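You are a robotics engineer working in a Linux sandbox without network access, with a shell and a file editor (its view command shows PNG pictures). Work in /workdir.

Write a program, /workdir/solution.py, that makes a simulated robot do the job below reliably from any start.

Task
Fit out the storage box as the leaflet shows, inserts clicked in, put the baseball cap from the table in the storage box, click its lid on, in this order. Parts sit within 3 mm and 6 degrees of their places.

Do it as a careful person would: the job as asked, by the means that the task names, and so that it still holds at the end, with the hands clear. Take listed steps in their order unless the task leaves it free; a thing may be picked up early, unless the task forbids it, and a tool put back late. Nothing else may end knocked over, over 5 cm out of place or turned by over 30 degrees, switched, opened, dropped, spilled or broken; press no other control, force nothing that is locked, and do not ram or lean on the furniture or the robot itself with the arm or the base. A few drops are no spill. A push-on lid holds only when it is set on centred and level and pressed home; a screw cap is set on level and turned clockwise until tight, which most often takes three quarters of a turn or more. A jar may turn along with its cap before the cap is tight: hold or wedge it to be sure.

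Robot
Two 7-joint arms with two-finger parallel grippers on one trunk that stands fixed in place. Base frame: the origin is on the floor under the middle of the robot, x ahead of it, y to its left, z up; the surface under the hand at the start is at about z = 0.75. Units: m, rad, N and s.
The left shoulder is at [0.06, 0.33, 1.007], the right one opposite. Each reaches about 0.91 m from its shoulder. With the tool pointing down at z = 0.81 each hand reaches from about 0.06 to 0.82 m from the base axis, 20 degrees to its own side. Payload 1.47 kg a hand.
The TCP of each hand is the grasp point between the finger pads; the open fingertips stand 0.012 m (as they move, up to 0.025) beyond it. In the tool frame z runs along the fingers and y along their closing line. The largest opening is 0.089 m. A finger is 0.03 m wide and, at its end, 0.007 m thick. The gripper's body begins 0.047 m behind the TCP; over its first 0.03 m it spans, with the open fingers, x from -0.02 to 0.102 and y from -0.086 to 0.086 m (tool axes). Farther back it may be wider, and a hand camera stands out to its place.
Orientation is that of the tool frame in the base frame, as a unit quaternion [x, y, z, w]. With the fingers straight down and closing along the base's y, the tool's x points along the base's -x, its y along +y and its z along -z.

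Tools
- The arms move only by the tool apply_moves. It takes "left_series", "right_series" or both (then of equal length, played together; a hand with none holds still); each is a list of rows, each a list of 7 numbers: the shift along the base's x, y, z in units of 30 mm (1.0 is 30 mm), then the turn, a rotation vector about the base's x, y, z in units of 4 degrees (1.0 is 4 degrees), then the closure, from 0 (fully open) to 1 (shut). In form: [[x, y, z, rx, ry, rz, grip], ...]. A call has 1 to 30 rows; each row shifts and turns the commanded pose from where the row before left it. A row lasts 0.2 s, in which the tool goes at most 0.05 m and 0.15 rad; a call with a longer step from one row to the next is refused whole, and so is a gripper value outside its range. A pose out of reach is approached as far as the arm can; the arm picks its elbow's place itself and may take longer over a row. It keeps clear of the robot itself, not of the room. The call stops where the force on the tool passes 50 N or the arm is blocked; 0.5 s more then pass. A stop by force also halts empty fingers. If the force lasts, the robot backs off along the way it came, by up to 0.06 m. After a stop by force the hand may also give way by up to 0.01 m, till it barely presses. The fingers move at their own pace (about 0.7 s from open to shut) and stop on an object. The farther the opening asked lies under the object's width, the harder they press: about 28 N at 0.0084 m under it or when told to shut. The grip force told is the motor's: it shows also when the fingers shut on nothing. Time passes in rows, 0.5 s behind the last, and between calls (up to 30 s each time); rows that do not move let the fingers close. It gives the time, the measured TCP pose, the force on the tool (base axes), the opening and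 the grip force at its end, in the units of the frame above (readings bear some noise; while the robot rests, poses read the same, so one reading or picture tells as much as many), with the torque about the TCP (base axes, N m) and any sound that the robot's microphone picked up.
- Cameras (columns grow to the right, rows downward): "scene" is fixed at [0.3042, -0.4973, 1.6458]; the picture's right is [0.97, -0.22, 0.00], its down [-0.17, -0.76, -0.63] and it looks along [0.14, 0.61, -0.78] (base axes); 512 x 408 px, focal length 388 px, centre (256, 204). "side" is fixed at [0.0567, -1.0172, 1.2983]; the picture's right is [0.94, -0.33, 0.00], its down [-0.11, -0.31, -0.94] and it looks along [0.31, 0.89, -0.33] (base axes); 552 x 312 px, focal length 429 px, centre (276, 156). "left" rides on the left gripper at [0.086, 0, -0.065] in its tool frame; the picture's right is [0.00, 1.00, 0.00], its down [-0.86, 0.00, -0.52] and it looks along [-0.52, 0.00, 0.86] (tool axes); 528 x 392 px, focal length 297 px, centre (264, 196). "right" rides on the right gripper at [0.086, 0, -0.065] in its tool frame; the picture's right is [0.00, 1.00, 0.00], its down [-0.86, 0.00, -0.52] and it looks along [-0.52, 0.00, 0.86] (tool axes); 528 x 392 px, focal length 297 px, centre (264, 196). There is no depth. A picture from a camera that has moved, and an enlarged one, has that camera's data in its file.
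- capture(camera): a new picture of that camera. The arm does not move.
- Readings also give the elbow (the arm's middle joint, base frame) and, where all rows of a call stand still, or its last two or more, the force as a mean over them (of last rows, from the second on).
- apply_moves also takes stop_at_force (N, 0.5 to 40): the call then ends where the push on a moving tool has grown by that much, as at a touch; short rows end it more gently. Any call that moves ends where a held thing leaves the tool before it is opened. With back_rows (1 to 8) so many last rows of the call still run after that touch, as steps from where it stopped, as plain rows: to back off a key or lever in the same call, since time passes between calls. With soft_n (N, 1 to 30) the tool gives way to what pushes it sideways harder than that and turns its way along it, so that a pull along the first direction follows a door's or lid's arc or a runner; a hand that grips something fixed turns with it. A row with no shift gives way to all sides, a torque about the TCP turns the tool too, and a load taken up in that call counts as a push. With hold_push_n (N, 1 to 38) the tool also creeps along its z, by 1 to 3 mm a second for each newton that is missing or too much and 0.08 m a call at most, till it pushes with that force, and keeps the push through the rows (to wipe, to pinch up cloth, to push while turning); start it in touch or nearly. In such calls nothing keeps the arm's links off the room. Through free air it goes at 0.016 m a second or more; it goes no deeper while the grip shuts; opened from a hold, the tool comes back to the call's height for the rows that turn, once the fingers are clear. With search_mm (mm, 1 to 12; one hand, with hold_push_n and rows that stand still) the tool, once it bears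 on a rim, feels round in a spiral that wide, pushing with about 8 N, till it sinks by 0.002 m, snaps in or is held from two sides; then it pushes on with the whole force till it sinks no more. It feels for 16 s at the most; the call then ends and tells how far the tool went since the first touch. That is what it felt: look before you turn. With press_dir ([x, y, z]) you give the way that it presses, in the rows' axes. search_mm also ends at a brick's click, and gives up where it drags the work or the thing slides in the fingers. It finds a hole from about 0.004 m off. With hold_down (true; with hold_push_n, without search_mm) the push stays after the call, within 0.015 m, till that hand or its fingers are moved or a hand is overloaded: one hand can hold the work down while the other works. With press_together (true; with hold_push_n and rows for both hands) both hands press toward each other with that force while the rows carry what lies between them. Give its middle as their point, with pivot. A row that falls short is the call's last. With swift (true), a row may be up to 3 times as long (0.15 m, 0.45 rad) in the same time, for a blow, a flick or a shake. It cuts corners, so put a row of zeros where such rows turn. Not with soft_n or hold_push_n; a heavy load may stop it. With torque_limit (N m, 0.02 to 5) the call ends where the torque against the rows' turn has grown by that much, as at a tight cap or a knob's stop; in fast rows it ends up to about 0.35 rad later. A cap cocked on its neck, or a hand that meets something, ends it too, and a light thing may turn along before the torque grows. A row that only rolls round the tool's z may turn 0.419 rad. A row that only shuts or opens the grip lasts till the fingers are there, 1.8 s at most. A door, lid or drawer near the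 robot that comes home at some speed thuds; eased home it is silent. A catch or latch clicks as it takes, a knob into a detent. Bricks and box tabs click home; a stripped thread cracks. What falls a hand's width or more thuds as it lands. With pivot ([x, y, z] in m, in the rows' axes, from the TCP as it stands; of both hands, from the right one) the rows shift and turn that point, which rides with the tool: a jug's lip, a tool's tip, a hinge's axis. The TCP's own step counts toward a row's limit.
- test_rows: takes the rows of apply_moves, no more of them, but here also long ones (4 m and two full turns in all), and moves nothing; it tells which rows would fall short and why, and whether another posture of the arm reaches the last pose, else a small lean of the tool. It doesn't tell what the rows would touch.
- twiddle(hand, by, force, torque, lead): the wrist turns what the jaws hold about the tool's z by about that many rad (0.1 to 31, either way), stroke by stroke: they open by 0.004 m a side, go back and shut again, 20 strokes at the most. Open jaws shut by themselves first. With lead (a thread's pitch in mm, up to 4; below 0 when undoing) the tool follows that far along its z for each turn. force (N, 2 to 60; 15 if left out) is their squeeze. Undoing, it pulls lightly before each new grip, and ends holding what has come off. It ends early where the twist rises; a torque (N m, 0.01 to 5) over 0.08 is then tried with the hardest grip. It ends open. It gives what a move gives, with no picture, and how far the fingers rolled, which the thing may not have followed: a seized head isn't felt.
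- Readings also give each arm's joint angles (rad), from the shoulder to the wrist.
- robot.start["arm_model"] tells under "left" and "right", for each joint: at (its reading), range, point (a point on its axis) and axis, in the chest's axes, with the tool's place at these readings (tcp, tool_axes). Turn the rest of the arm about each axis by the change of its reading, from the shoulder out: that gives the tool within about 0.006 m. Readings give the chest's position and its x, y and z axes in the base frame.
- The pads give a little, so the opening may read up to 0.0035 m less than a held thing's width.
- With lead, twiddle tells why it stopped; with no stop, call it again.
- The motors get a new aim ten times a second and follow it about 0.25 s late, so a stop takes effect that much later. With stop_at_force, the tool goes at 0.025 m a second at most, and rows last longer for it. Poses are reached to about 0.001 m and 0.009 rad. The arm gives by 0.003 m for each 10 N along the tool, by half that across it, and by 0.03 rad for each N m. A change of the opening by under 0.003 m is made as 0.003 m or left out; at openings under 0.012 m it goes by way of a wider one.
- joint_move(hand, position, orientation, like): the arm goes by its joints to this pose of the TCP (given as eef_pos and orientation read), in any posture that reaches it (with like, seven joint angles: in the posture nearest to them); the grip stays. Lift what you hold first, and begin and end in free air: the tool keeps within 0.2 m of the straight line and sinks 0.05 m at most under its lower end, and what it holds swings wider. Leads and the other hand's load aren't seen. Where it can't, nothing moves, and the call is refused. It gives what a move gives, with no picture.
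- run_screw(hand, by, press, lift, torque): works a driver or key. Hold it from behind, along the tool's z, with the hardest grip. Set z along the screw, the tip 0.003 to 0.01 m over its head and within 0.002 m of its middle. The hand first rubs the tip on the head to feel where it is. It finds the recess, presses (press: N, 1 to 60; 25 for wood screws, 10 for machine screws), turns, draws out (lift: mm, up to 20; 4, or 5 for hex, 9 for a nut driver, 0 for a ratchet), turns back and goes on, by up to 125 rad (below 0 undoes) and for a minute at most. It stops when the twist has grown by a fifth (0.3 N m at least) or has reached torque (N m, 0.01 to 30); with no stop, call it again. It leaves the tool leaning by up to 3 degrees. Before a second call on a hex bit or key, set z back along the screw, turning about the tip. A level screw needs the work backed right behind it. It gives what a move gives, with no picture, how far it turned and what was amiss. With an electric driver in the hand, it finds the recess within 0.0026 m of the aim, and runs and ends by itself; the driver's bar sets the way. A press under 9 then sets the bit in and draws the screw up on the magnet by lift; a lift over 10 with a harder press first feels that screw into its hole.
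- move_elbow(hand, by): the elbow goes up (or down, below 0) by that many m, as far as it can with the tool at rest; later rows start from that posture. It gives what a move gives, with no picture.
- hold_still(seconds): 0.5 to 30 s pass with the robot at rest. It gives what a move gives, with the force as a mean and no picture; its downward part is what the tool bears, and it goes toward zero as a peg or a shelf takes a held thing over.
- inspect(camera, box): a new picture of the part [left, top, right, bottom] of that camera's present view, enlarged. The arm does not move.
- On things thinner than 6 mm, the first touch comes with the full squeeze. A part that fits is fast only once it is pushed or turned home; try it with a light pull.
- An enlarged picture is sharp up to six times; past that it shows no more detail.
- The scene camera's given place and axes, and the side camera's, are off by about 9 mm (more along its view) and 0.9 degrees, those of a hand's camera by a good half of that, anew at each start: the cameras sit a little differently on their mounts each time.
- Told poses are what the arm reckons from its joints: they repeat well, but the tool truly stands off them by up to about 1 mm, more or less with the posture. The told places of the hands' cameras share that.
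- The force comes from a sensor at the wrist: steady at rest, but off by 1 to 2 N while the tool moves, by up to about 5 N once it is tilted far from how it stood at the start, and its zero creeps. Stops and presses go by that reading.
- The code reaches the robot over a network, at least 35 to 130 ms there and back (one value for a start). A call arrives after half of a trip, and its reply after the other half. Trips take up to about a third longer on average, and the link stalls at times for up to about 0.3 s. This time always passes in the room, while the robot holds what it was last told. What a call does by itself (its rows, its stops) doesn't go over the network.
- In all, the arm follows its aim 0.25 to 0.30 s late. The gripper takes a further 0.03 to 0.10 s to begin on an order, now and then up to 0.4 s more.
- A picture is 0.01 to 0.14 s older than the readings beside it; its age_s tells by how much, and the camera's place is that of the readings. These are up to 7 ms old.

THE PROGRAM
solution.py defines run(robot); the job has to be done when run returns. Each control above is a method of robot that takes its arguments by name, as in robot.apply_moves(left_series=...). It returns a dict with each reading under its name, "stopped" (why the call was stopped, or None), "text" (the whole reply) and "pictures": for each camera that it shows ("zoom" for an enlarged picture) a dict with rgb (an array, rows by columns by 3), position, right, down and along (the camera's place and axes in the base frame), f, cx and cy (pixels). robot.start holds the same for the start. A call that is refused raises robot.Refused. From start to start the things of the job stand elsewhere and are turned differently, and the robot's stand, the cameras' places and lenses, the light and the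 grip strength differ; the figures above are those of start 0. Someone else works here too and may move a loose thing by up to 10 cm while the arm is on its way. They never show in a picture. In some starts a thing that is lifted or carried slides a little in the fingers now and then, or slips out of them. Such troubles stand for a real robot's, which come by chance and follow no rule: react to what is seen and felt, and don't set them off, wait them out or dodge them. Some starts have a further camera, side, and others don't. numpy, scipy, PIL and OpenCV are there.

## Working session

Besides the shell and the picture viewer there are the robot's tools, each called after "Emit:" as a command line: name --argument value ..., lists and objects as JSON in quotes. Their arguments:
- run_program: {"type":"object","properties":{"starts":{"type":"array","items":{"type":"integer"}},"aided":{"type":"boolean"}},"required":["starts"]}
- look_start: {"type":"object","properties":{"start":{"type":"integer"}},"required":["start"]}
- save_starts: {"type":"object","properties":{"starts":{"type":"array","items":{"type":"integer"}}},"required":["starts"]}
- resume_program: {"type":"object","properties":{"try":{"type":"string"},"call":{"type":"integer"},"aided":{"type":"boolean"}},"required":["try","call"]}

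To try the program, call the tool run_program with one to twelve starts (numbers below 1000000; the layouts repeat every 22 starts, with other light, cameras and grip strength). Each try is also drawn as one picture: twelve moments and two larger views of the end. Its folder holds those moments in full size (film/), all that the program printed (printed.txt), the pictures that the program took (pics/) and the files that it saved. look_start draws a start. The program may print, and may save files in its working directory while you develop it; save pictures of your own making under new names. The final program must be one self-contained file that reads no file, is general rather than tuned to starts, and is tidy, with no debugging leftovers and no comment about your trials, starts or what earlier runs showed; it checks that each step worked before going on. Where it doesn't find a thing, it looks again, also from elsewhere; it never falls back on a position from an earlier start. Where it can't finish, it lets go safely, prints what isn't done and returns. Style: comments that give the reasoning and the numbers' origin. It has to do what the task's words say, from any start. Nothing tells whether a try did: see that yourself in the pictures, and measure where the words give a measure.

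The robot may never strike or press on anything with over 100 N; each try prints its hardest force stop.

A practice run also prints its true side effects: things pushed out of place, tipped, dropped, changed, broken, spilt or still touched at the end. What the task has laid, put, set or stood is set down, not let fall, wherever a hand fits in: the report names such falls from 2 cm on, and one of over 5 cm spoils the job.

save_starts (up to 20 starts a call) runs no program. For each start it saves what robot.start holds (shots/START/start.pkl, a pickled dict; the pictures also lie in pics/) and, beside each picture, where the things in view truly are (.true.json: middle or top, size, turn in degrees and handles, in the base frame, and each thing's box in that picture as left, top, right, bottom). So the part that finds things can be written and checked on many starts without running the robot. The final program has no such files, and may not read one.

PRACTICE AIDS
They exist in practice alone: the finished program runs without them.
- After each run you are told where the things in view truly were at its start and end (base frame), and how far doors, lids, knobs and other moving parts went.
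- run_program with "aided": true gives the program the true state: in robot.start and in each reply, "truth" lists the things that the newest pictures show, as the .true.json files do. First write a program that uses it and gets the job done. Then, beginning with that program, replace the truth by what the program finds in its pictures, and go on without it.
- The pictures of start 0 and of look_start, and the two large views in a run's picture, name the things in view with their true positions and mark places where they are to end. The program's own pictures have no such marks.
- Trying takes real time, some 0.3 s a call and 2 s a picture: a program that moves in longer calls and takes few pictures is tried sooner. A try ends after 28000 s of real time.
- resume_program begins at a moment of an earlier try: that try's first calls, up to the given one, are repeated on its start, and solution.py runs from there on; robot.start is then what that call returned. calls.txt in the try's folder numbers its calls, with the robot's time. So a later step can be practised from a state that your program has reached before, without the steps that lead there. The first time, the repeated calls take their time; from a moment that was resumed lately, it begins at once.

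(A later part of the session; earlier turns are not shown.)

```bash
cd /workdir && cat src/a_base.py
```

```text
from functools import lru_cache, partial
from itertools import islice, product, takewhile

import cv2
import numpy as np
from scipy.ndimage import gaussian_filter1d, map_coordinates
from scipy.spatial.transform import Rotation

MM = 0.001
UP = np.array([0.0, 0.0, 1.0])
TABLE = 0.75                  # height of the table top, from the task


class Trouble(Exception):
    """A step did not work out; the message says what was seen or felt."""


class Slip(Trouble):
    """What a hand held has left it."""


# ---------------------------------------------------------------- geometry

def unit(v):
    v = np.asarray(v, float)
    return v / np.linalg.norm(v, axis=-1, keepdims=True)


def heading(degrees):
    """Level unit vector, counted from the base's x towards its y."""
    return np.array([np.cos(np.radians(degrees)), np.sin(np.radians(degrees)), 0.0])


def bearing(v):
    return np.degrees(np.arctan2(v[1], v[0]))


def apart(a, b):
    """Distance between two points as seen from above."""
    return np.hypot(a[0] - b[0], a[1] - b[1])


def wrap(degrees, period=360):
    return (degrees + period / 2) % period - period / 2


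def turn(axis, degrees):
    return Rotation.from_rotvec(np.radians(degrees) * unit(axis)).as_matrix()


def angle_between(a, b):
    return np.degrees(np.arccos(np.clip(unit(a) @ unit(b), -1, 1)))


def axes_from(z, x):
    """Rotation whose z is given and whose x lies as near to the given x as it can."""
    z = unit(z)
    x = unit(x - z * (z @ x))
    return np.c_[x, np.cross(z, x), z]


class Pose:
    """A rigid frame; calling it takes points from that frame into the outer one."""

    def __init__(self, R=None, t=(0, 0, 0)):
        self.R = np.eye(3) if R is None else np.asarray(R, float)
        self.t = np.array(t, float)

    @staticmethod
    def level(x, y, z, yaw=0.0):
        return Pose(turn(UP, yaw), (x, y, z))

    def __call__(self, points):
        return np.asarray(points, float) @ self.R.T + self.t

    def __mul__(self, other):
        return Pose(self.R @ other.R, self(other.t))

    def inverse(self):
        return Pose(self.R.T, -self.t @ self.R)

    def shifted(self, by):
        return Pose(self.R, self.t + by)

    def nudged(self, step):
        """Shifted by step[:3] and turned by the rotation vector step[3:], both in its own axes."""
        return self * Pose(Rotation.from_rotvec(step[3:]).as_matrix(), step[:3])

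    @property
    def yaw(self):
        return bearing(self.R[:, 0])

    @property
    def tilt(self):
        return angle_between(self.R[:, 2], UP)


def circle(radius, z, centre=(0, 0), count=32):
    """Points of a level circle and their outward normals."""
    normals = np.array([heading(a) for a in np.arange(count) * 360 / count])
    return normals * radius + [*centre, z], normals


def rounded_rectangle(half_x, half_y, radius, z, step=0.006):
    """Points of a level rounded rectangle and their outward normals, in order round it."""
    points, normals = [], []
    corners = np.array([[1, 1, 0], [-1, 1, 0], [-1, -1, 0], [1, -1, 0]]) * [half_x - radius, half_y - radius, 0]
    for k, corner in enumerate(corners):
        count = max(2, int(radius * np.pi / 2 / step))
        for a in 90 * (k + (np.arange(count) + 0.5) / count):
            points.append(corner + radius * heading(a))
            normals.append(heading(a))
        side = corners[(k + 1) % 4] - corner
        count = int(np.linalg.norm(side) / step)
        for share in (np.arange(count) + 0.5) / count:
            points.append(corner + share * side + radius * heading(90 * (k + 1)))
            normals.append(heading(90 * (k + 1)))
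    return np.array(points) + z * UP, np.array(normals)


# ---------------------------------------------------------------- the gripper's shape

OPEN_GAP = 0.0888


def tip_depth(gap):
    """How far the fingertips stand beyond the TCP. Each finger swings on a 55 mm link,
    which gives the 12 mm (open) to 25 mm of the robot's description."""
    return np.sqrt(0.055 ** 2 - (gap / 2 - 0.0089) ** 2) - 0.030


def finger_blocks(gap):
    """Boxes (low corner, high corner) in the tool frame round the pads and what backs them."""
    y, tip = gap / 2, tip_depth(gap)
    one = np.array([[[-0.015, y, tip - 0.040], [0.016, y + 0.007, tip - 0.004]],
                    [[-0.012, y, tip - 0.004], [0.012, y + 0.007, tip]],
                    [[-0.008, y, tip - 0.062], [0.008, y + 0.0145, tip - 0.015]],
                    [[-0.014, y, tip - 0.068], [0.014, y + 0.022, tip - 0.042]]])
    return np.r_[one, np.sort(one * [1, -1, 1], axis=1)]


def block_corners(blocks):
    pick = np.array([[i, j, k] for i in (0, 1) for j in (0, 1) for k in (0, 1)])
    return blocks[:, pick, [0, 1, 2]]


# ---------------------------------------------------------------- pictures

# The hand camera in the tool frame, from the robot's description.
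MOUNT = Pose(axes_from([-0.5173, 0, 0.8558], np.array([0.0, 1, 0])), (0.0864, 0, -0.065))


class Eye:
    """What is known of one hand camera: how it really sits and how it renders the table's colour."""

    def __init__(self):
        self.mount = MOUNT
        self.white = np.zeros(2)


class View:
    """One picture, with the camera's place and the channels that edges are looked for in."""

    def __init__(self, picture, eye, tcp=(0, 0, 0), gap=OPEN_GAP):
        # The camera is placed from the TCP's reading, so that what it sees is in the terms the arm moves in.
        u, _, v = np.linalg.svd(np.c_[picture["right"], picture["down"], picture["along"]])
        self.tool = Pose(u @ v @ MOUNT.R.T, tcp)
        self.camera = self.tool * eye.mount
        self.focal = picture["f"]
        self.centre = np.array([picture["cx"], picture["cy"]]) - 0.5
        self.rgb = picture["rgb"].astype(np.float32)
        self.grey = self.rgb.mean(axis=2)
        # Log ratios to green hardly change with shade; the table's own are taken as white.
        # The 4 counts keep the grain of dark pixels from passing for colour.
        log = np.log(cv2.GaussianBlur(self.rgb, (0, 0), 0.6) + 4)
        self.red = log[..., 0] - log[..., 1] - np.float32(eye.white[0])
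        self.blue = log[..., 2] - log[..., 1] - np.float32(eye.white[1])
        # For placing an edge a channel has to be linear. This one is nil on the wood, lit or shaded.
        self.warmth = self.rgb[..., 0] - np.float32(np.exp(eye.white[0] + 0.1)) * self.rgb[..., 1]
        hidden = np.zeros(self.grey.shape, np.uint8)
        for corners in block_corners(finger_blocks(gap)):
            outline = cv2.convexHull(np.round(self.project(self.tool(corners))).astype(np.int32))
            cv2.fillConvexPoly(hidden, outline, 1)
        self.free = 1 - cv2.dilate(hidden, np.ones((5, 5), np.uint8)).astype(np.float32)

    def project(self, points):
        local = (points - self.camera.t) @ self.camera.R
        return self.focal * local[..., :2] / np.maximum(local[..., 2:], 0.005) + self.centre

    def ray(self, pixels):
        plane = (np.asarray(pixels, float) - self.centre) / self.focal
        return np.concatenate([plane, np.ones_like(plane[..., :1])], -1) @ self.camera.R.T

    def at_height(self, pixels, z):
        ray = self.ray(pixels)
        return self.camera.t + ray * (z - self.camera.t[2]) / ray[..., 2:]

    def pixel_size(self, point):
        return (point - self.camera.t) @ self.camera.R[:, 2] / self.focal

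    @staticmethod
    def sample(channel, pixels):
        return map_coordinates(channel, [pixels[..., 1], pixels[..., 0]], order=1)

    def shows(self, points):
        """Which points lie in the picture and not behind a finger."""
        return self.sample(self.free, self.project(points)) > 0.99

    def colour_mask(self, red, blue):
        """Pixels whose two colour ratios lie in the given ranges."""
        inside = (red[0] < self.red) & (self.red < red[1]) & (blue[0] < self.blue) & (self.blue < blue[1])
        return inside * self.free


class Map:
    """A view redrawn as seen from straight above, true to scale at one height. Rows run along y.
    All maps of a view cover the same ground."""

    def __init__(self, view, z, cell, reach=0.6):
        height, width = view.grey.shape
        rays = view.ray([[0, 0], [width, 0], [0, height], [width, height]])
        rays[:, 2] = np.minimum(rays[:, 2], -0.05)
        foot = view.camera.t[:2]
        spread = np.clip(rays[:, :2] * (TABLE - view.camera.t[2]) / rays[:, 2:], -reach, reach)
        self.origin, self.cell, self.z = foot + spread.min(axis=0), cell, z
        columns, rows = (np.ptp(spread, axis=0) / cell).astype(int)
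        pixels = view.project(self.point(*np.meshgrid(np.arange(columns), np.arange(rows))))
        self.pixels = np.clip(pixels, -9, 9999).astype(np.float32)
        self.free = self.of(view.free) > 0.99

    def point(self, column, row):
        return np.stack([self.origin[0] + column * self.cell, self.origin[1] + row * self.cell,
                         np.full(np.shape(row), self.z)], -1)

    def of(self, channel):
        return cv2.remap(channel.astype(np.float32), self.pixels, None, cv2.INTER_LINEAR)

    def disc_mean(self, image, outer, inner=0.0):
        """Mean of a map over a disc, or over the band between two radii, round each cell."""
        span = np.arange(-int(outer / self.cell), int(outer / self.cell) + 1) * self.cell
        radius = np.hypot(*np.meshgrid(span, span))
        kernel = ((radius <= outer) & (radius >= inner)).astype(np.float32)
        return cv2.filter2D(image.astype(np.float32), -1, kernel / kernel.sum(), borderType=cv2.BORDER_CONSTANT)

    def drawn(self, points, yaw, filled=False):
        """A kernel for filter2D that holds an outline (or all inside it), turned by yaw and summing to 1."""
        half = int(np.linalg.norm(points[:, :2], axis=1).max() / self.cell) + 2
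        kernel = np.zeros((2 * half + 1, 2 * half + 1), np.uint8)
        corners = np.round(16 * ((points @ turn(UP, yaw).T)[:, :2] / self.cell + half)).astype(np.int32)
        if filled:
            cv2.fillPoly(kernel, [corners], 255, shift=4)
        else:
            cv2.polylines(kernel, [corners], True, 255, lineType=cv2.LINE_AA, shift=4)
        return kernel.astype(np.float32) / kernel.sum()

    def best_places(self, layers, yaws, most, filled=False):
        """Level poses at which outlines cover most of their maps, best first; layers are (map, outline) pairs."""
        best, best_yaw = np.full(self.free.shape, -1.0), np.zeros(self.free.shape)
        for yaw in yaws:
            score = sum(cv2.filter2D(image, -1, self.drawn(points, yaw, filled), borderType=cv2.BORDER_CONSTANT)
                        for image, points in layers)
            best_yaw[score > best] = yaw
            best = np.maximum(best, score)
        return [Pose.level(*p, self.value(best_yaw, p)) for p in self.peaks(best, 1e-4, 0.015, most)]

    def value(self, image, point):
        """A map's value at a point; the nearest one, for a point off the map."""
        column, row = np.round((point[:2] - self.origin) / self.cell).astype(int)
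        return image[np.clip(row, 0, image.shape[0] - 1), np.clip(column, 0, image.shape[1] - 1)]

    def blob(self, mask, near=(0, 0), radius=np.inf):
        """The middle of what a mask holds near a point, and the bearing of its longest extent."""
        points = self.point(*np.nonzero(mask > 0.5)[::-1])[:, :2]
        points = points[np.linalg.norm(points - near[:2], axis=1) < radius]
        return points.mean(axis=0), bearing(np.linalg.eigh(np.cov(points.T))[1][:, 1])

    def peaks(self, score, least, spacing, most=12):
        """Places of the highest scores over the least one, no nearer to each other than given."""
        score, found = np.array(score, np.float32), []
        while len(found) < most:
            _, best, _, cell = cv2.minMaxLoc(score)
            if best < least:
                break
            found.append(self.point(*cell))
            cv2.circle(score, cell, int(spacing / self.cell), least - 1, -1)
        return found


# ---------------------------------------------------------------- fitting outlines

def find_edges(channel, pixels, normals, reach, kind):
    """Look along each normal for the strongest feature, to a fraction of a pixel.
    kind: 'fall' or 'rise' for a step going outward, 'step' for either, 'bright' or 'dark' for a thin line.
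    Gives the offsets and the features' strengths (0 where there is none in reach)."""
    steps = np.arange(-reach - 3, reach + 3.01, 0.25)
    line = pixels[:, None] + steps[:, None] * normals[:, None]
    along = normals[:, None, ::-1] * [-1, 1]
    profile = sum(View.sample(channel, line + k * along) for k in (-2, -1, 0, 1, 2)) / 5
    if kind in ("bright", "dark"):
        response = gaussian_filter1d(profile, 3.6, axis=1, order=2, truncate=6) * (16 if kind == "dark" else -16)
    else:
        slope = 4 * gaussian_filter1d(profile, 3.0, axis=1, order=1)
        response = {"rise": slope, "fall": -slope, "step": np.abs(slope)}[kind]
    best = response[:, 12:-12].argmax(axis=1) + 12
    before, top, after = (response[np.arange(len(best)), best + k] for k in (-1, 0, 1))
    fraction = np.clip(0.5 * (before - after) / np.minimum(before - 2 * top + after, -1e-9), -1, 1)
    return steps[best] + 0.25 * fraction, top * (top >= before) * (top >= after)


class Contour:
    """Model points with outward normals, and the feature that a picture has there."""

    def __init__(self, points, normals, channel, kind, least, tangents=None):
        self.points, self.normals, self.channel, self.kind, self.least = points, normals, channel, kind, least
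        self.tangents = np.cross(UP, normals) if tangents is None else tangents

    def match(self, view, pose, reach):
        """Model points, pixels found for them, normals in the picture, and how many were in view."""
        pixels = view.project(pose(self.points))
        along = view.project(pose(self.points + 1e-4 * self.tangents)) - pixels
        outward = view.project(pose(self.points + 1e-4 * self.normals)) - pixels
        normals = unit(along[:, ::-1] * [1, -1] + 1e-12)
        normals *= np.where((normals * outward).sum(axis=1) < 0, -1, 1)[:, None]
        offsets, strengths = find_edges(self.channel, pixels, normals, reach, self.kind)
        found = pixels + offsets[:, None] * normals
        seen = np.all([view.sample(view.free, pixels + k * normals) > 0.99 for k in (-3, 3)], axis=0)
        good = seen & (strengths > self.least)
        good &= np.all([view.sample(view.free, found + k * normals) > 0.99 for k in (-2, 2)], axis=0)
        return self.points[good], found[good], normals[good], seen.sum()


def silhouette(view, pose, vertices, channel, least, count=48, kind="fall"):
    """The outline of a convex solid in this view, as a contour."""
    pixels = view.project(pose(vertices))
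    order = cv2.convexHull(pixels.astype(np.float32), returnPoints=False)[:, 0]
    loop = vertices[np.r_[order, order[0]]]
    run = np.r_[0, np.cumsum(np.linalg.norm(np.diff(pixels[np.r_[order, order[0]]], axis=0), axis=1))]
    marks = (np.arange(count) + 0.5) * run[-1] / count
    points = np.stack([np.interp(marks, run, loop[:, k]) for k in range(3)], axis=1)
    tangents = unit(np.diff(loop, axis=0)[np.searchsorted(run, marks) - 1])
    return Contour(points, unit(points - vertices.mean(axis=0)), channel, kind, least, tangents)


def fit_pose(views, guess, contours, leeway, reaches):
    """Move a guessed pose till the model's contours lie on the pictures' edges.
    contours(view, pose) gives the model; leeway tells how far the guess may be off along and about
    its own axes (m, degrees; 0 holds that one); reaches are the search widths in pixels, coarse to fine.
    Gives the pose, the share of visible points that agree within a pixel, and their number."""
    leeway = np.array(leeway, float) * np.repeat([1, np.pi / 180], 3)
    loose = leeway > 0
    spread = np.zeros(loose.sum())

    def posed(x):
        step = np.zeros(6)
        step[loose] = x * leeway[loose]
        return guess.nudged(step)

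    def misses(x):
        pose = posed(x)
        return np.concatenate([((view.project(pose(points)) - found) * normals).sum(axis=1)
                               for view, points, found, normals, _ in matches])

    for reach in reaches:
        pose = posed(spread)
        matches = [(view, *contour.match(view, pose, reach)) for view in views for contour in contours(view, pose)]
        # Reweighted Gauss-Newton steps: stray edges count less and less, and the guess holds what is not seen.
        scale = max(0.4, reach / 4)
        for _ in range(6):
            miss = misses(spread)
            slope = np.stack([(misses(spread + 1e-3 * e) - miss) / 1e-3 for e in np.eye(len(spread))], axis=1)
            weighted = slope.T / (1 + (miss / scale) ** 2) / scale ** 2
            spread -= np.linalg.solve(weighted @ slope + np.eye(len(spread)), weighted @ miss + spread)
    agreeing = int((np.abs(misses(spread)) < 1).sum())
    return posed(spread), agreeing / max(1, sum(match[-1] for match in matches)), agreeing


# Straight stretches of an open finger's outline as the hand camera sees it: both ends (mm, tool frame)
# and the number of points taken on each. They were measured against a camera of known place.
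FINGER_OUTLINE = [((15.62, 51.39, 6), (15.62, 51.40, -4), 12), ((14.66, 47, 10.99), (14.66, 49.5, 10.99), 5),
                  ((10, 44.53, 11.21), (-11, 44.53, 11.21), 18), ((-14.48, 44.26, 7), (-14.48, 44.29, -22), 24),
                  ((7.54, 58.38, -4), (7.54, 58.40, -24), 18)]


def calibrate(eye, pictures):
    """Find how the camera really sits from the open fingers, which stand at a known place in every
    picture: black against the mean of the changing backgrounds. Tells whether that worked."""
    points = np.concatenate([np.linspace(a, b, n) for a, b, n in FINGER_OUTLINE]) * MM
    tangents = np.concatenate([np.tile(unit(np.subtract(b, a)), (n, 1)) for a, b, n in FINGER_OUTLINE])
    normals = unit(points - [0.008, 0.047, -0.005])
    points, tangents, normals = (np.r_[v, v * [1, -1, 1]] for v in (points, tangents, normals))
    view = View(dict(pictures[0], rgb=np.mean([p["rgb"] for p in pictures], axis=0)), Eye())
    view.free[:] = 1
    view.camera = Pose()
    # First a grid over the mount's shift, scored by the step in brightness across the outline.
    soft = np.log(cv2.GaussianBlur(view.grey, (0, 0), 1.5) + 10)
    grid = np.stack(np.meshgrid(np.arange(-14, 15), np.arange(-14, 15), np.arange(-20, 21, 2)), -1).reshape(-1, 3) * MM
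    tool = MOUNT.inverse()
    along = view.project(tool(points + 1e-4 * tangents)) - view.project(tool(points))
    across = unit(along[:, ::-1] * [1, -1])
    across *= np.sign((across * (view.project(tool(points + 1e-4 * normals)) - view.project(tool(points)))).sum(1))[:, None]
    pixels = view.project(tool(points[::3]) + grid[:, None])
    inner, outer = (view.sample(soft, pixels + k * across[::3]) for k in (-3, 3))
    best = grid[(np.clip(outer - inner, -1, 1) * (inner > 0)).sum(axis=1).argmax()]
    outline = Contour(points, normals, view.grey, "rise", 4, tangents)
    tool, share, _ = fit_pose([view], tool.shifted(best), lambda *_: [outline], [0.005] * 3 + [1] * 3, (5, 3, 2, 2))
    eye.mount = tool.inverse()
    return share > 0.6


def balance(eye, pictures):
    """Take the table's colour as white: in views from above it is by far the commonest nearly grey one."""
    views = [View(picture, Eye()) for picture in pictures]
    colours = np.concatenate([np.stack([cv2.blur(c, (5, 5))[view.free > 0] for c in (view.red, view.blue)], 1) for view in views])
    # The cameras' casts are up to 0.15 either way; the lilac table itself lies at (0.03, 0.08).
    counts, reds, blues = np.histogram2d(*colours.T, bins=50, range=[(-0.22, 0.28), (-0.17, 0.33)])
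    red, blue = np.unravel_index(cv2.GaussianBlur(counts, (0, 0), 1.5).argmax(), counts.shape)
    eye.white = np.median(colours[np.linalg.norm(colours - [reds[red], blues[blue]], axis=1) < 0.05], axis=0)
```

```bash
cd /workdir && cat src/b_find.py
```

```text
# ---------------------------------------------------------------- the things (sizes as measured in pictures)

BOARD = 0.008                 # thickness of the wooden board that the parts are laid out on
BOARD_OUTLINE = rounded_rectangle(0.240, 0.100, 0.001, BOARD)

# The crown support, from the middle of its underside; its y points to the end with the ribs.
PLATE = 0.002
SUPPORT_SIZE = (0.0879, 0.154, 0.0365)              # half width, half length, corner radius
SOCKETS = [(0, -0.036), (0, 0.050)]
SOCKET_TOP = 0.0114
RING_PEGS = [(0, 0.008), (0, 0.092)]
REST_SEAT = (0, -0.098)                             # midway between its two pegs
RIB_X = 0.045
RIBS = [np.array([[x, 0.051 - 0.059 * np.cos(a), PLATE + 0.040 * np.sin(a)] for a in np.linspace(0, np.pi, 15)])
        for x in (-RIB_X, RIB_X)]                   # the crests of its two arches, which are 4 mm thick
SUPPORT_OUTLINE = rounded_rectangle(*SUPPORT_SIZE, PLATE)
SOCKET_MOUTHS = [np.concatenate(v) for v in zip(*(circle(0.01046, SOCKET_TOP, c, 24) for c in SOCKETS))]

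# The box and the lid are clear. What shows of them are thin lines, where the plastic bends.
BOX_FLOOR, BOX_RIM = 0.003, 0.100
BOX_LINES = [(rounded_rectangle(0.0766, 0.1427, 0.0217, 0.0012), "bright"),
             (rounded_rectangle(0.1072, 0.1744, 0.0456, 0.0965), "bright")]
LID_SIZE, LID_TOP = (0.1165, 0.1835, 0.055), 0.015
LID_LINES = [(rounded_rectangle(0.0804, 0.1481, 0.0206, 0.0121), "bright"),
             (rounded_rectangle(0.1150, 0.1802, 0.0536, 0.0054), "dark")]

# Colours, as ranges of the log ratios red/green and blue/green less the table's.
BLUE = ((-0.9, -0.14), (0.07, 0.7))
CEDAR = ((0.36, 0.8), (-0.58, -0.15))
ORANGE = ((0.42, 1.1), (-1.6, -0.62))
WOOD = ((0.0, 0.25), (-0.55, -0.2))
LILAC = ((-0.08, 0.08), (-0.06, 0.1))
PALE = ((-0.12, 0.06), (-0.2, -0.03))
GREEN = ((-0.17, -0.01), (-0.28, -0.06))
PURPLE = ((0.08, 0.45), (0.08, 0.55))


def find_board(views):
    """The board's pose, or None. Its place matters because parts lie both on it and right beside it."""
    def contours(view, _):
        return [Contour(*BOARD_OUTLINE, (view.rgb[..., 1] - view.rgb[..., 2]) / (view.grey + 10), "fall", 0.02)]

    guesses = []
    for view in views:
        chart = Map(view, TABLE + BOARD, 0.005)
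        score = chart.of(view.colour_mask(*WOOD)) - chart.of(view.colour_mask(*LILAC))
        guesses += chart.best_places([(score, BOARD_OUTLINE[0])], range(0, 180, 3), 1, filled=True)
    fits = [fit_pose(views, Pose.level(*guess.t[:2], TABLE, guess.yaw), contours, [0.02, 0.02, 0, 0, 0, 4], (14, 6, 3, 2))
            for guess in guesses]
    pose, _, count = max(fits, key=lambda fit: fit[2], default=(None, 0, 0))
    return pose if count > 50 else None


class Cap:
    """The cap as it lies: its outline, a place on its crown to pinch, and the direction from brim to back."""

    def __init__(self, outline, pinch, yaw):
        self.outline, self.pinch, self.yaw = outline, pinch, yaw
        self.t = (outline.min(axis=0) + outline.max(axis=0)) / 2


def find_cap(view, allowed, z=TABLE + 0.02):
    """The cap, or None. allowed(points) tells where it may lie: the leaflet and the floor are as pale as it is."""
    chart = Map(view, z, 0.002)
    points = chart.point(*np.indices(chart.free.shape)[::-1])
    green, purple = (chart.of(view.colour_mask(*colour)) * allowed(points) for colour in (GREEN, PURPLE))
    cloth = chart.disc_mean(green + purple, 0.008) > 0.55
    # The flower on the crown's front, 28 mm across, is near the cap's centre of weight.
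    flowers = chart.peaks(chart.disc_mean(purple, 0.012) * (chart.disc_mean(green, 0.035, 0.02) > 0.5), 0.25, 0.03, 1)
    if flowers:
        cloth &= np.linalg.norm(points - flowers[0], axis=2) < 0.165
    labels = cv2.connectedComponents(cloth.astype(np.uint8))[1]
    cloth = points[cloth & (labels == np.bincount(labels[cloth], minlength=1).argmax())]
    # Spread out it covers 0.033 m^2; the brim rest, which is near in colour, a tenth of that.
    if not 0.011 < len(cloth) * chart.cell ** 2 < 0.055:
        return None
    middle = cloth.mean(axis=0)
    longest = np.linalg.eigh(np.cov(cloth[:, :2].T))[1][:, 1]
    # The brim's end is blunt and the back tapers, so the cloth is skewed towards the back.
    yaw = bearing(longest * np.sign((((cloth - middle)[:, :2] @ longest) ** 3).sum()))
    outline = cloth[cv2.convexHull(cloth[:, :2].astype(np.float32), returnPoints=False)[:, 0]]
    return Cap(outline, flowers[0] if flowers else middle, yaw)


def support_contours(view, pose, sockets=True):
    points, normals = SUPPORT_OUTLINE
    # Where the plate's edge faces the camera, its lower rim is the outline.
    facing = ((pose.inverse()(view.camera.t) - points) * normals).sum(axis=1) > 0
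    blueness = (view.rgb[..., 2] - view.rgb[..., 0]) / (view.rgb.sum(axis=2) + 30)
    contours = [Contour(points - np.outer(facing, PLATE * UP), normals, blueness, "fall", 0.012)]
    if sockets:
        contours.append(Contour(*SOCKET_MOUTHS, view.grey, "rise", 1.5))
    return contours


def find_support(view):
    """The support's pose, or None. Part of it may be hidden, by the cap or a finger."""
    mask = view.colour_mask(*BLUE)

    def fitted(z, tilts, leeway, reaches):
        chart = Map(view, z, 0.004)
        blue = chart.of(mask)
        if blue.sum() * chart.cell ** 2 < 0.015:                  # under a third of the plate
            return []
        score = np.float32(blue - 0.3 * chart.free * (1 - blue))
        return [fit_pose([view], guess.nudged(np.radians([0, 0, 0, *tilt, 0])), lambda v, p: support_contours(v, p, False), leeway, reaches)
                for guess in chart.best_places([(score, SUPPORT_OUTLINE[0])], range(0, 180, 3), 1, filled=True) for tilt in tilts]

    fits = fitted(TABLE + BOARD, [(0, 0)], [0.02, 0.02, 0.004, 1, 1, 5], (12, 6, 3, 2))
    if fits and fits[0][1] < 0.8:
        # After a fall it may lie on the box's rim, or slant from there. So free a fit has to be clearly better.
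        for z, tilts in ((0.055, [(20, 0), (-20, 0), (0, 35), (0, -35)]), (BOX_RIM, [(0, 0)])):
            fits += [(pose, share - 0.2, count) for pose, share, count
                     in fitted(TABLE + z, tilts, [0.03, 0.03, 0.03, 15, 15, 10], (30, 24, 16, 10, 6, 3, 2))]
    pose, share, count = max(fits, key=lambda fit: fit[1], default=(None, 0, 0))
    if share < 0.4 or count < 40:
        return None
    # The outline is the same both ways round; the sockets' and ribs' edges tell the ends apart.
    log = np.log(cv2.GaussianBlur(view.grey, (0, 0), 0.8) + 10)
    steep = cv2.blur(np.hypot(cv2.Sobel(log, -1, 1, 0), cv2.Sobel(log, -1, 0, 1)), (3, 3))
    steep *= cv2.erode(view.colour_mask((-0.9, -0.05), (0, 0.7)), np.ones((5, 5), np.uint8))
    crests = np.concatenate(RIBS)
    marks = np.r_[SOCKET_MOUTHS[0], crests, crests * [1, 1, 0]]
    return max(pose, pose * Pose.level(0, 0, 0, 180), key=lambda p: view.sample(steep, view.project(p(marks))).sum())


def line_contours(lines):
    def contours(view, _):
        return [Contour(*line, np.log(view.grey + 10), kind, 0.008) for line, kind in lines]
    return contours


def find_clear(view, lines, z, tilt=0):
    """The pose of the box or the lid by its lines, or None. Its underside is at z, and level unless a
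    tilt (degrees) is allowed for."""
    log = np.log(view.grey + 10)
    fine, coarse = cv2.GaussianBlur(log, (0, 0), 0.9), cv2.GaussianBlur(log, (0, 0), 2.5)
    # The lines have some 3 % of contrast. Brighter ones count no more, and the edges of solid things not at all.
    step = np.hypot(cv2.Sobel(coarse, -1, 1, 0), cv2.Sobel(coarse, -1, 0, 1)) / 8 > 0.02
    ridges = np.clip(fine - coarse, -0.012, 0.012) * view.free * (1 - cv2.dilate(step.astype(np.uint8), np.ones((5, 5))))
    charts, layers = [Map(view, z + points[0, 2], 0.002) for (points, _), _ in lines], []
    for chart, ((points, _), kind) in zip(charts, lines):
        # A line counts by how much it stands out, so that folds and clutter, which are lines all over, don't.
        line = np.maximum(ridges if kind == "bright" else -ridges, 0)
        layers.append((chart.of(line - cv2.GaussianBlur(line, (0, 0), 6)), points))
    # To save time, the turns that point away from the robot are tried before the others.
    for yaws in (range(75, 106), range(106, 255)):
        fits = [fit_pose([view], Pose.level(*guess.t[:2], z, guess.yaw), line_contours(lines),
                         [0.004, 0.004, 0.002, tilt, tilt, 1.5], (5, 3, 2, 2) if tilt else (3, 2, 2))
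                for guess in charts[0].best_places(layers, yaws, 8)]
        # Grain alone makes a third of the points agree, the other clear thing or one of two lines up to 0.58.
        fits = [fit for fit in fits if fit[1] > 0.62 and fit[2] > 140]
        if fits:
            pose = max(fits, key=lambda fit: fit[1])[0]
            # Both are the same either way round: their y is taken as the end that points away from the robot.
            pose = pose * Pose.level(0, 0, 0, 180 * (pose.R[0, 1] < 0))
            return pose if tilt else Pose.level(*pose.t[:2], z, pose.yaw)
    return None


def off_centre(view, support):
    """How far the box's middle lies from the support's, along the support's x. The rims are too faint to be
    matched point by point to a millimetre, so their brightness is averaged along the straight sides."""
    cell, shifts = 0.00025, np.arange(-0.006, 0.0061, 0.00025)
    widths, lengths, score = np.arange(0.087, 0.127, cell), np.linspace(-0.12, 0.12, 121), 0
    for side in (-1, 1):
        points = np.stack(np.broadcast_arrays(side * widths[:, None], lengths, 0.0965 - BOX_FLOOR), -1)
        pixels = view.project(support(points))
        grey = view.sample(np.log(view.grey + 10), pixels)
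        seen = (view.sample(view.free, pixels) > 0.99).all(axis=0)
        profile = (np.clip(grey - gaussian_filter1d(grey, 14, axis=0), -0.04, 0.04) * seen).mean(axis=1)
        slope, bright = gaussian_filter1d(profile, 5, order=1), gaussian_filter1d(profile, 3)
        # Going outward: the wall begins, lit or shaded; the flange is bright; the flange ends.
        for width, response in ((0.1030, np.abs(slope)), (0.1108, 0.12 * bright), (0.1128, -slope)):
            score = score + np.interp(width + side * shifts, widths, response)
    return shifts[score.argmax()]


def lathe(profile, count=36):
    """The corners of a round solid from its (radius, height) pairs."""
    return np.concatenate([circle(r, z, count=count)[0] for r, z in profile])


def holes(view, pose, radius, z, centres, least):
    """The contours of dark holes through a part with faces at z and -z; none if both are seen too much edge on."""
    face = unit(pose.inverse()(view.camera.t))[2]
    rims = [circle(radius, np.copysign(z, face), centre, round(radius / 0.00028)) for centre in centres]
    return [Contour(*rim, view.grey, "rise", least) for rim in rims if abs(face) > 0.4]


OVER = Pose(turn([1, 0, 0], 180))


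class Part:
    """An insert: its kind, its pose and how well that fitted. Each kind's frame has z along its holes or
    its axis, and its origin `middle` above the underside. Capsules and rings look the same both ways up;
    `sure` tells that z is known to point to the end that has to be on top."""

    def __init__(self, kind, pose, share=0.0, sure=False):
        self.kind, self.pose, self.share, self.sure = kind, pose, share, sure

    @classmethod
    def fitted(cls, kind, view, guesses, leeway, reaches, contours=None):
        fits = [fit_pose([view], guess, contours or kind.contours, leeway, reaches) for guess in guesses]
        pose, share, _ = max(fits, key=lambda fit: fit[1])
        return cls(kind, pose, share)

    @property
    def t(self):
        return self.pose.t

    @property
    def corners(self):
        return self.pose(self.kind.corners)

    @property
    def lying(self):
        """Whether it is on its side. The flatter a part, the nearer to that it has to be to stay there."""
        if self.kind is Rest:
            return abs(self.pose.R[2, 1]) > 0.8
        return abs(self.pose.R[2, 2]) < {Capsule: 0.7, Ring: 0.5, Support: 0}[self.kind]

    @property
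    def upside_down(self):
        return (self.sure or self.kind is Rest) and not self.lying and self.pose.tilt > 90

    @property
    def height(self):
        return self.kind.width if self.lying else 2 * self.kind.middle

    @property
    def yaw(self):
        """The bearing of its length, or of a lying cylinder's axis."""
        if self.kind in (Rest, Support):
            return self.pose.yaw
        return bearing(self.pose.R[:, 2]) if self.lying else 0.0

    def follow(self, earlier):
        """Take over which end is which from an earlier sight of the same part."""
        agreement = self.pose.R[:, 2] @ earlier.pose.R[:, 2]
        self.sure = earlier.sure and abs(agreement) > 0.5
        if agreement < -0.5:
            self.pose = self.pose * OVER

    def overlap(self, view):
        """How well its outline and the patch of its colour in a view cover each other, from 0 to 1."""
        outline = cv2.convexHull(np.round(view.project(self.corners)).astype(np.int32))
        inside = cv2.fillConvexPoly(np.zeros(view.grey.shape, np.uint8), outline, 1)
        patch = view.colour_mask(*self.kind.colour) * cv2.dilate(inside, np.ones((17, 17), np.uint8))
        return (patch * inside).sum() / max(1, np.maximum(patch, inside).sum())

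    def shows_in(self, view):
        """Whether the view has the part's colour over most of where the part should be."""
        pixels = view.project(self.pose(0.7 * self.kind.corners))
        return view.sample(view.colour_mask(*self.kind.colour), pixels).sum() > 0.5 * view.sample(view.free, pixels).sum()


# Each kind tells its width between the jaws, its outlines, and how it can slide when held: the pads fix all
# but the two shifts and the turn in their own plane.

class Support:
    name, width, middle, colour = "crown support", 0.004, 0.0, BLUE
    corners = SUPPORT_OUTLINE[0] * [1, 1, 0]
    slide = (0.001, 0.005, 0.004, 5, 0.7, 0.7)
    contours = held_contours = staticmethod(support_contours)


class Ring:
    name, width, middle, colour = "cedar ring", 0.037, 0.008, CEDAR
    corners = lathe([(0.0189, -0.008), (0.0189, 0.008)])
    slide = (0.003, 0.001, 0.003, 0.5, 4, 0)
    rim = circle(0.0189, 0.008, count=40)

    @classmethod
    def contours(cls, view, pose):
        return [silhouette(view, pose, cls.corners, view.warmth, 1.5)] + holes(view, pose, 0.0055, 0.008, [(0, 0)], 2)

    @classmethod
    def held_contours(cls, view, pose):
        # The top lies in the gripper's shadow, darker than its side and than anything behind it.
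        return cls.contours(view, pose) + [Contour(*cls.rim, np.log(view.grey + 10), "rise", 0.02)]

    @staticmethod
    def guesses(view, z):
        chart = Map(view, z + 0.012, 0.0015)
        cedar = chart.of(view.colour_mask(*CEDAR))
        # The band between hole and edge is cedar all round, which no capsule's fringe or brush handle is.
        score = chart.disc_mean(cedar, 0.016, 0.007) - 0.7 * chart.disc_mean(cedar, 0.030, 0.023)
        return [[Pose.level(*p[:2], z + 0.008)] for p in chart.peaks(score, 0.55, 0.028)]


class Capsule:
    name, width, middle, colour = "drying capsule", 0.020, 0.015, ORANGE
    corners = lathe([(0.0084, -0.015), (0.00995, -0.013), (0.00995, 0.013), (0.0084, 0.015)], 24)
    # The fingers hide its sides, so depth and tilt can't be told apart. What counts is where its foot is.
    slide = (0.004, 0.0005, 0, 0, 0, 0)

    @classmethod
    def contours(cls, view, pose):
        return [silhouette(view, pose, cls.corners, view.warmth, 2.5)]

    @classmethod
    def held_contours(cls, view, pose):
        whole = silhouette(view, pose, cls.corners, view.warmth, 1.5, 96)
        foot = whole.points[:, 2] < -0.012
        # Below nil the channel would also fall from a socket's dark hollow to its blue rim.
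        return [Contour(whole.points[foot], whole.normals[foot], np.maximum(view.warmth, 0), "fall", 1.5, whole.tangents[foot])]

    @staticmethod
    def guesses(view, z):
        chart = Map(view, z + 0.012, 0.001)
        orange = chart.of(view.colour_mask(*ORANGE))
        score = chart.disc_mean(orange, 0.013) - 1.5 * chart.disc_mean(orange, 0.032, 0.024)
        found = []
        for peak in chart.peaks(score, 0.3, 0.022):
            middle, longest = chart.blob(orange, peak, 0.021)
            lying = [Pose(axes_from(heading(longest + a), UP), (*middle, z + 0.010)) for a in (0, -40, 40)]
            found.append(lying + [Pose.level(*middle, z + 0.015)])
        return found


class Rest:
    name, width, middle, colour = "brim rest", 0.032, 0.010, PALE
    slide = (0.003, 0.001, 0.003, 3, 4, 0.5)
    corners = np.array([[s * x, y, z] for s in (-1, 1) for y in (-0.016, 0.016)
                        for x, z in ((0.055, -0.010), (0.055, -0.003), (0.046, 0.003), (0.038, 0.007), (0.029, 0.010))])

    @classmethod
    def contours(cls, view, pose):
        outline = silhouette(view, pose, cls.corners, np.log(view.grey + 10), 0.012, kind="step")
        return [outline] + holes(view, pose, 0.0045, 0.010, [(-0.022, 0), (0.022, 0)], 1.5)

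    held_contours = contours

    @staticmethod
    def guesses(view, z):
        chart = Map(view, z + 0.020, 0.001)
        log = chart.of(np.log(view.grey + 10))
        pale = chart.of(view.colour_mask(*PALE))
        # Two dark holes 44 mm apart, each with the pale grey top all round it.
        depth = chart.disc_mean(log, 0.011, 0.007) - chart.disc_mean(log, 0.003)
        dark = chart.peaks(depth * (chart.disc_mean(pale, 0.011, 0.007) > 0.7), 0.25, 0.012, 30)
        pairs = [(a, b) for k, a in enumerate(dark) for b in dark[:k] if abs(np.linalg.norm(a - b) - 0.044) < 0.005]
        even = np.sqrt(np.maximum(chart.disc_mean(log ** 2, 0.011) - chart.disc_mean(log, 0.011) ** 2, 0))
        tops = [Pose.level(*(a + b) / 2, bearing(a - b)) for a, b in pairs if chart.value(even, (a + b) / 2) < 0.08]
        # With one side on the board's edge it is rolled by up to 22 degrees.
        # Upside down it shows the same holes, and only a close view tells that its ends are then nearer.
        return [[top * Pose(turn([1, 0, 0], roll)) * Pose(None, -0.010 * UP) * over for roll in (0, -18, 18)
                 for over in (Pose(), OVER)[:1 + (view.pixel_size(top.t) < MM)]] for top in tops]


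def find_parts(kind, view, z=TABLE + BOARD / 2):
    """All parts of a kind that the view shows lying about flat on a surface at about that height."""
    parts = [Part.fitted(kind, view, guesses, [0.004, 0.004, 0.004, 6, 6, 6], (4, 2, 2)) for guesses in kind.guesses(view, z)]
    # Any step counts for the rest's outline, so more of it has to agree: screw holes in the robot's stand reach 0.6.
    return [part for part in parts if part.share > (0.66 if kind is Rest else 0.5)]


def find_fallen(kind, view):
    """Rings or brim rests that lie any way, on edge or propped up: patches of their colour that their outline fits."""
    chart = Map(view, TABLE + 0.02, 0.001)
    patches = chart.disc_mean(chart.of(view.colour_mask(*kind.colour)), 0.005) > 0.6
    _, labels, stats, _ = cv2.connectedComponentsWithStats(patches.astype(np.uint8))
    size, found = np.sort(np.ptp(kind.corners, axis=0)) / chart.cell, []
    cut = np.unique(labels[chart.disc_mean(chart.free, 0.004) < 0.99])          # by the picture's edge or a finger
    for label, (_, _, columns, rows, area) in enumerate(stats):
        if label not in cut and 0.5 * size[0] < area / size[2] < 2 * size[1] and max(columns, rows) < 1.4 * size[2]:
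            middle, longest = chart.blob(labels == label)
            pixel = view.project(np.r_[middle, chart.z])
            # Its length lies along the patch, level or slanting, on the floor or up on the support's ribs.
            guesses = [Pose(turn(UP, longest) @ turn([0, 1, 0], pitch) @ turn([1, 0, 0], roll), view.at_height(pixel, TABLE + z))
                       for pitch, z in ((0, 0.018), (0, 0.05), (-30, 0.035), (30, 0.035))
                       for roll in (range(0, 360, 45) if kind is Rest else range(-60, 91, 30))]
            parts = [Part.fitted(kind, view, [guess], [0.004, 0.004, 0.01, 12, 12, 12], (6, 3, 2, 2)) for guess in guesses]
            part = max(parts, key=lambda part: part.share + part.overlap(view))
            if part.share > 0.65 and part.overlap(view) > 0.75 and part.corners[:, 2].min() > TABLE - 0.012:
                found.append(part)
    return found


def find_table_edge(view, lid):
    """The y of the table's left edge, which runs along x; None where the view doesn't show it.
    It is the first long step beyond the lid's right side to something darker and less blue: the floor."""
    chart = Map(view, TABLE, 0.002)
    points = chart.point(*np.indices(chart.free.shape)[::-1])[2:-2]
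    use = chart.free[:-4] & chart.free[4:] & (np.abs(points[..., 0] - lid.t[0] - 0.05) < 0.18)
    darker, greyer = (np.array([np.median(fall[ok]) if ok.sum() > 40 else 0 for fall, ok in zip(m[:-4] - m[4:], use)])
                      for m in (chart.of(np.log(view.grey + 10)), chart.of(view.blue)))
    ys = points[:, 0, 1]
    steps = np.nonzero((darker > 0.07) & (greyer > 0.02) & (ys > lid.t[1] - LID_SIZE[0]))[0]
    return ys[steps[steps < steps[0] + 4]].mean() if len(steps) else None
```

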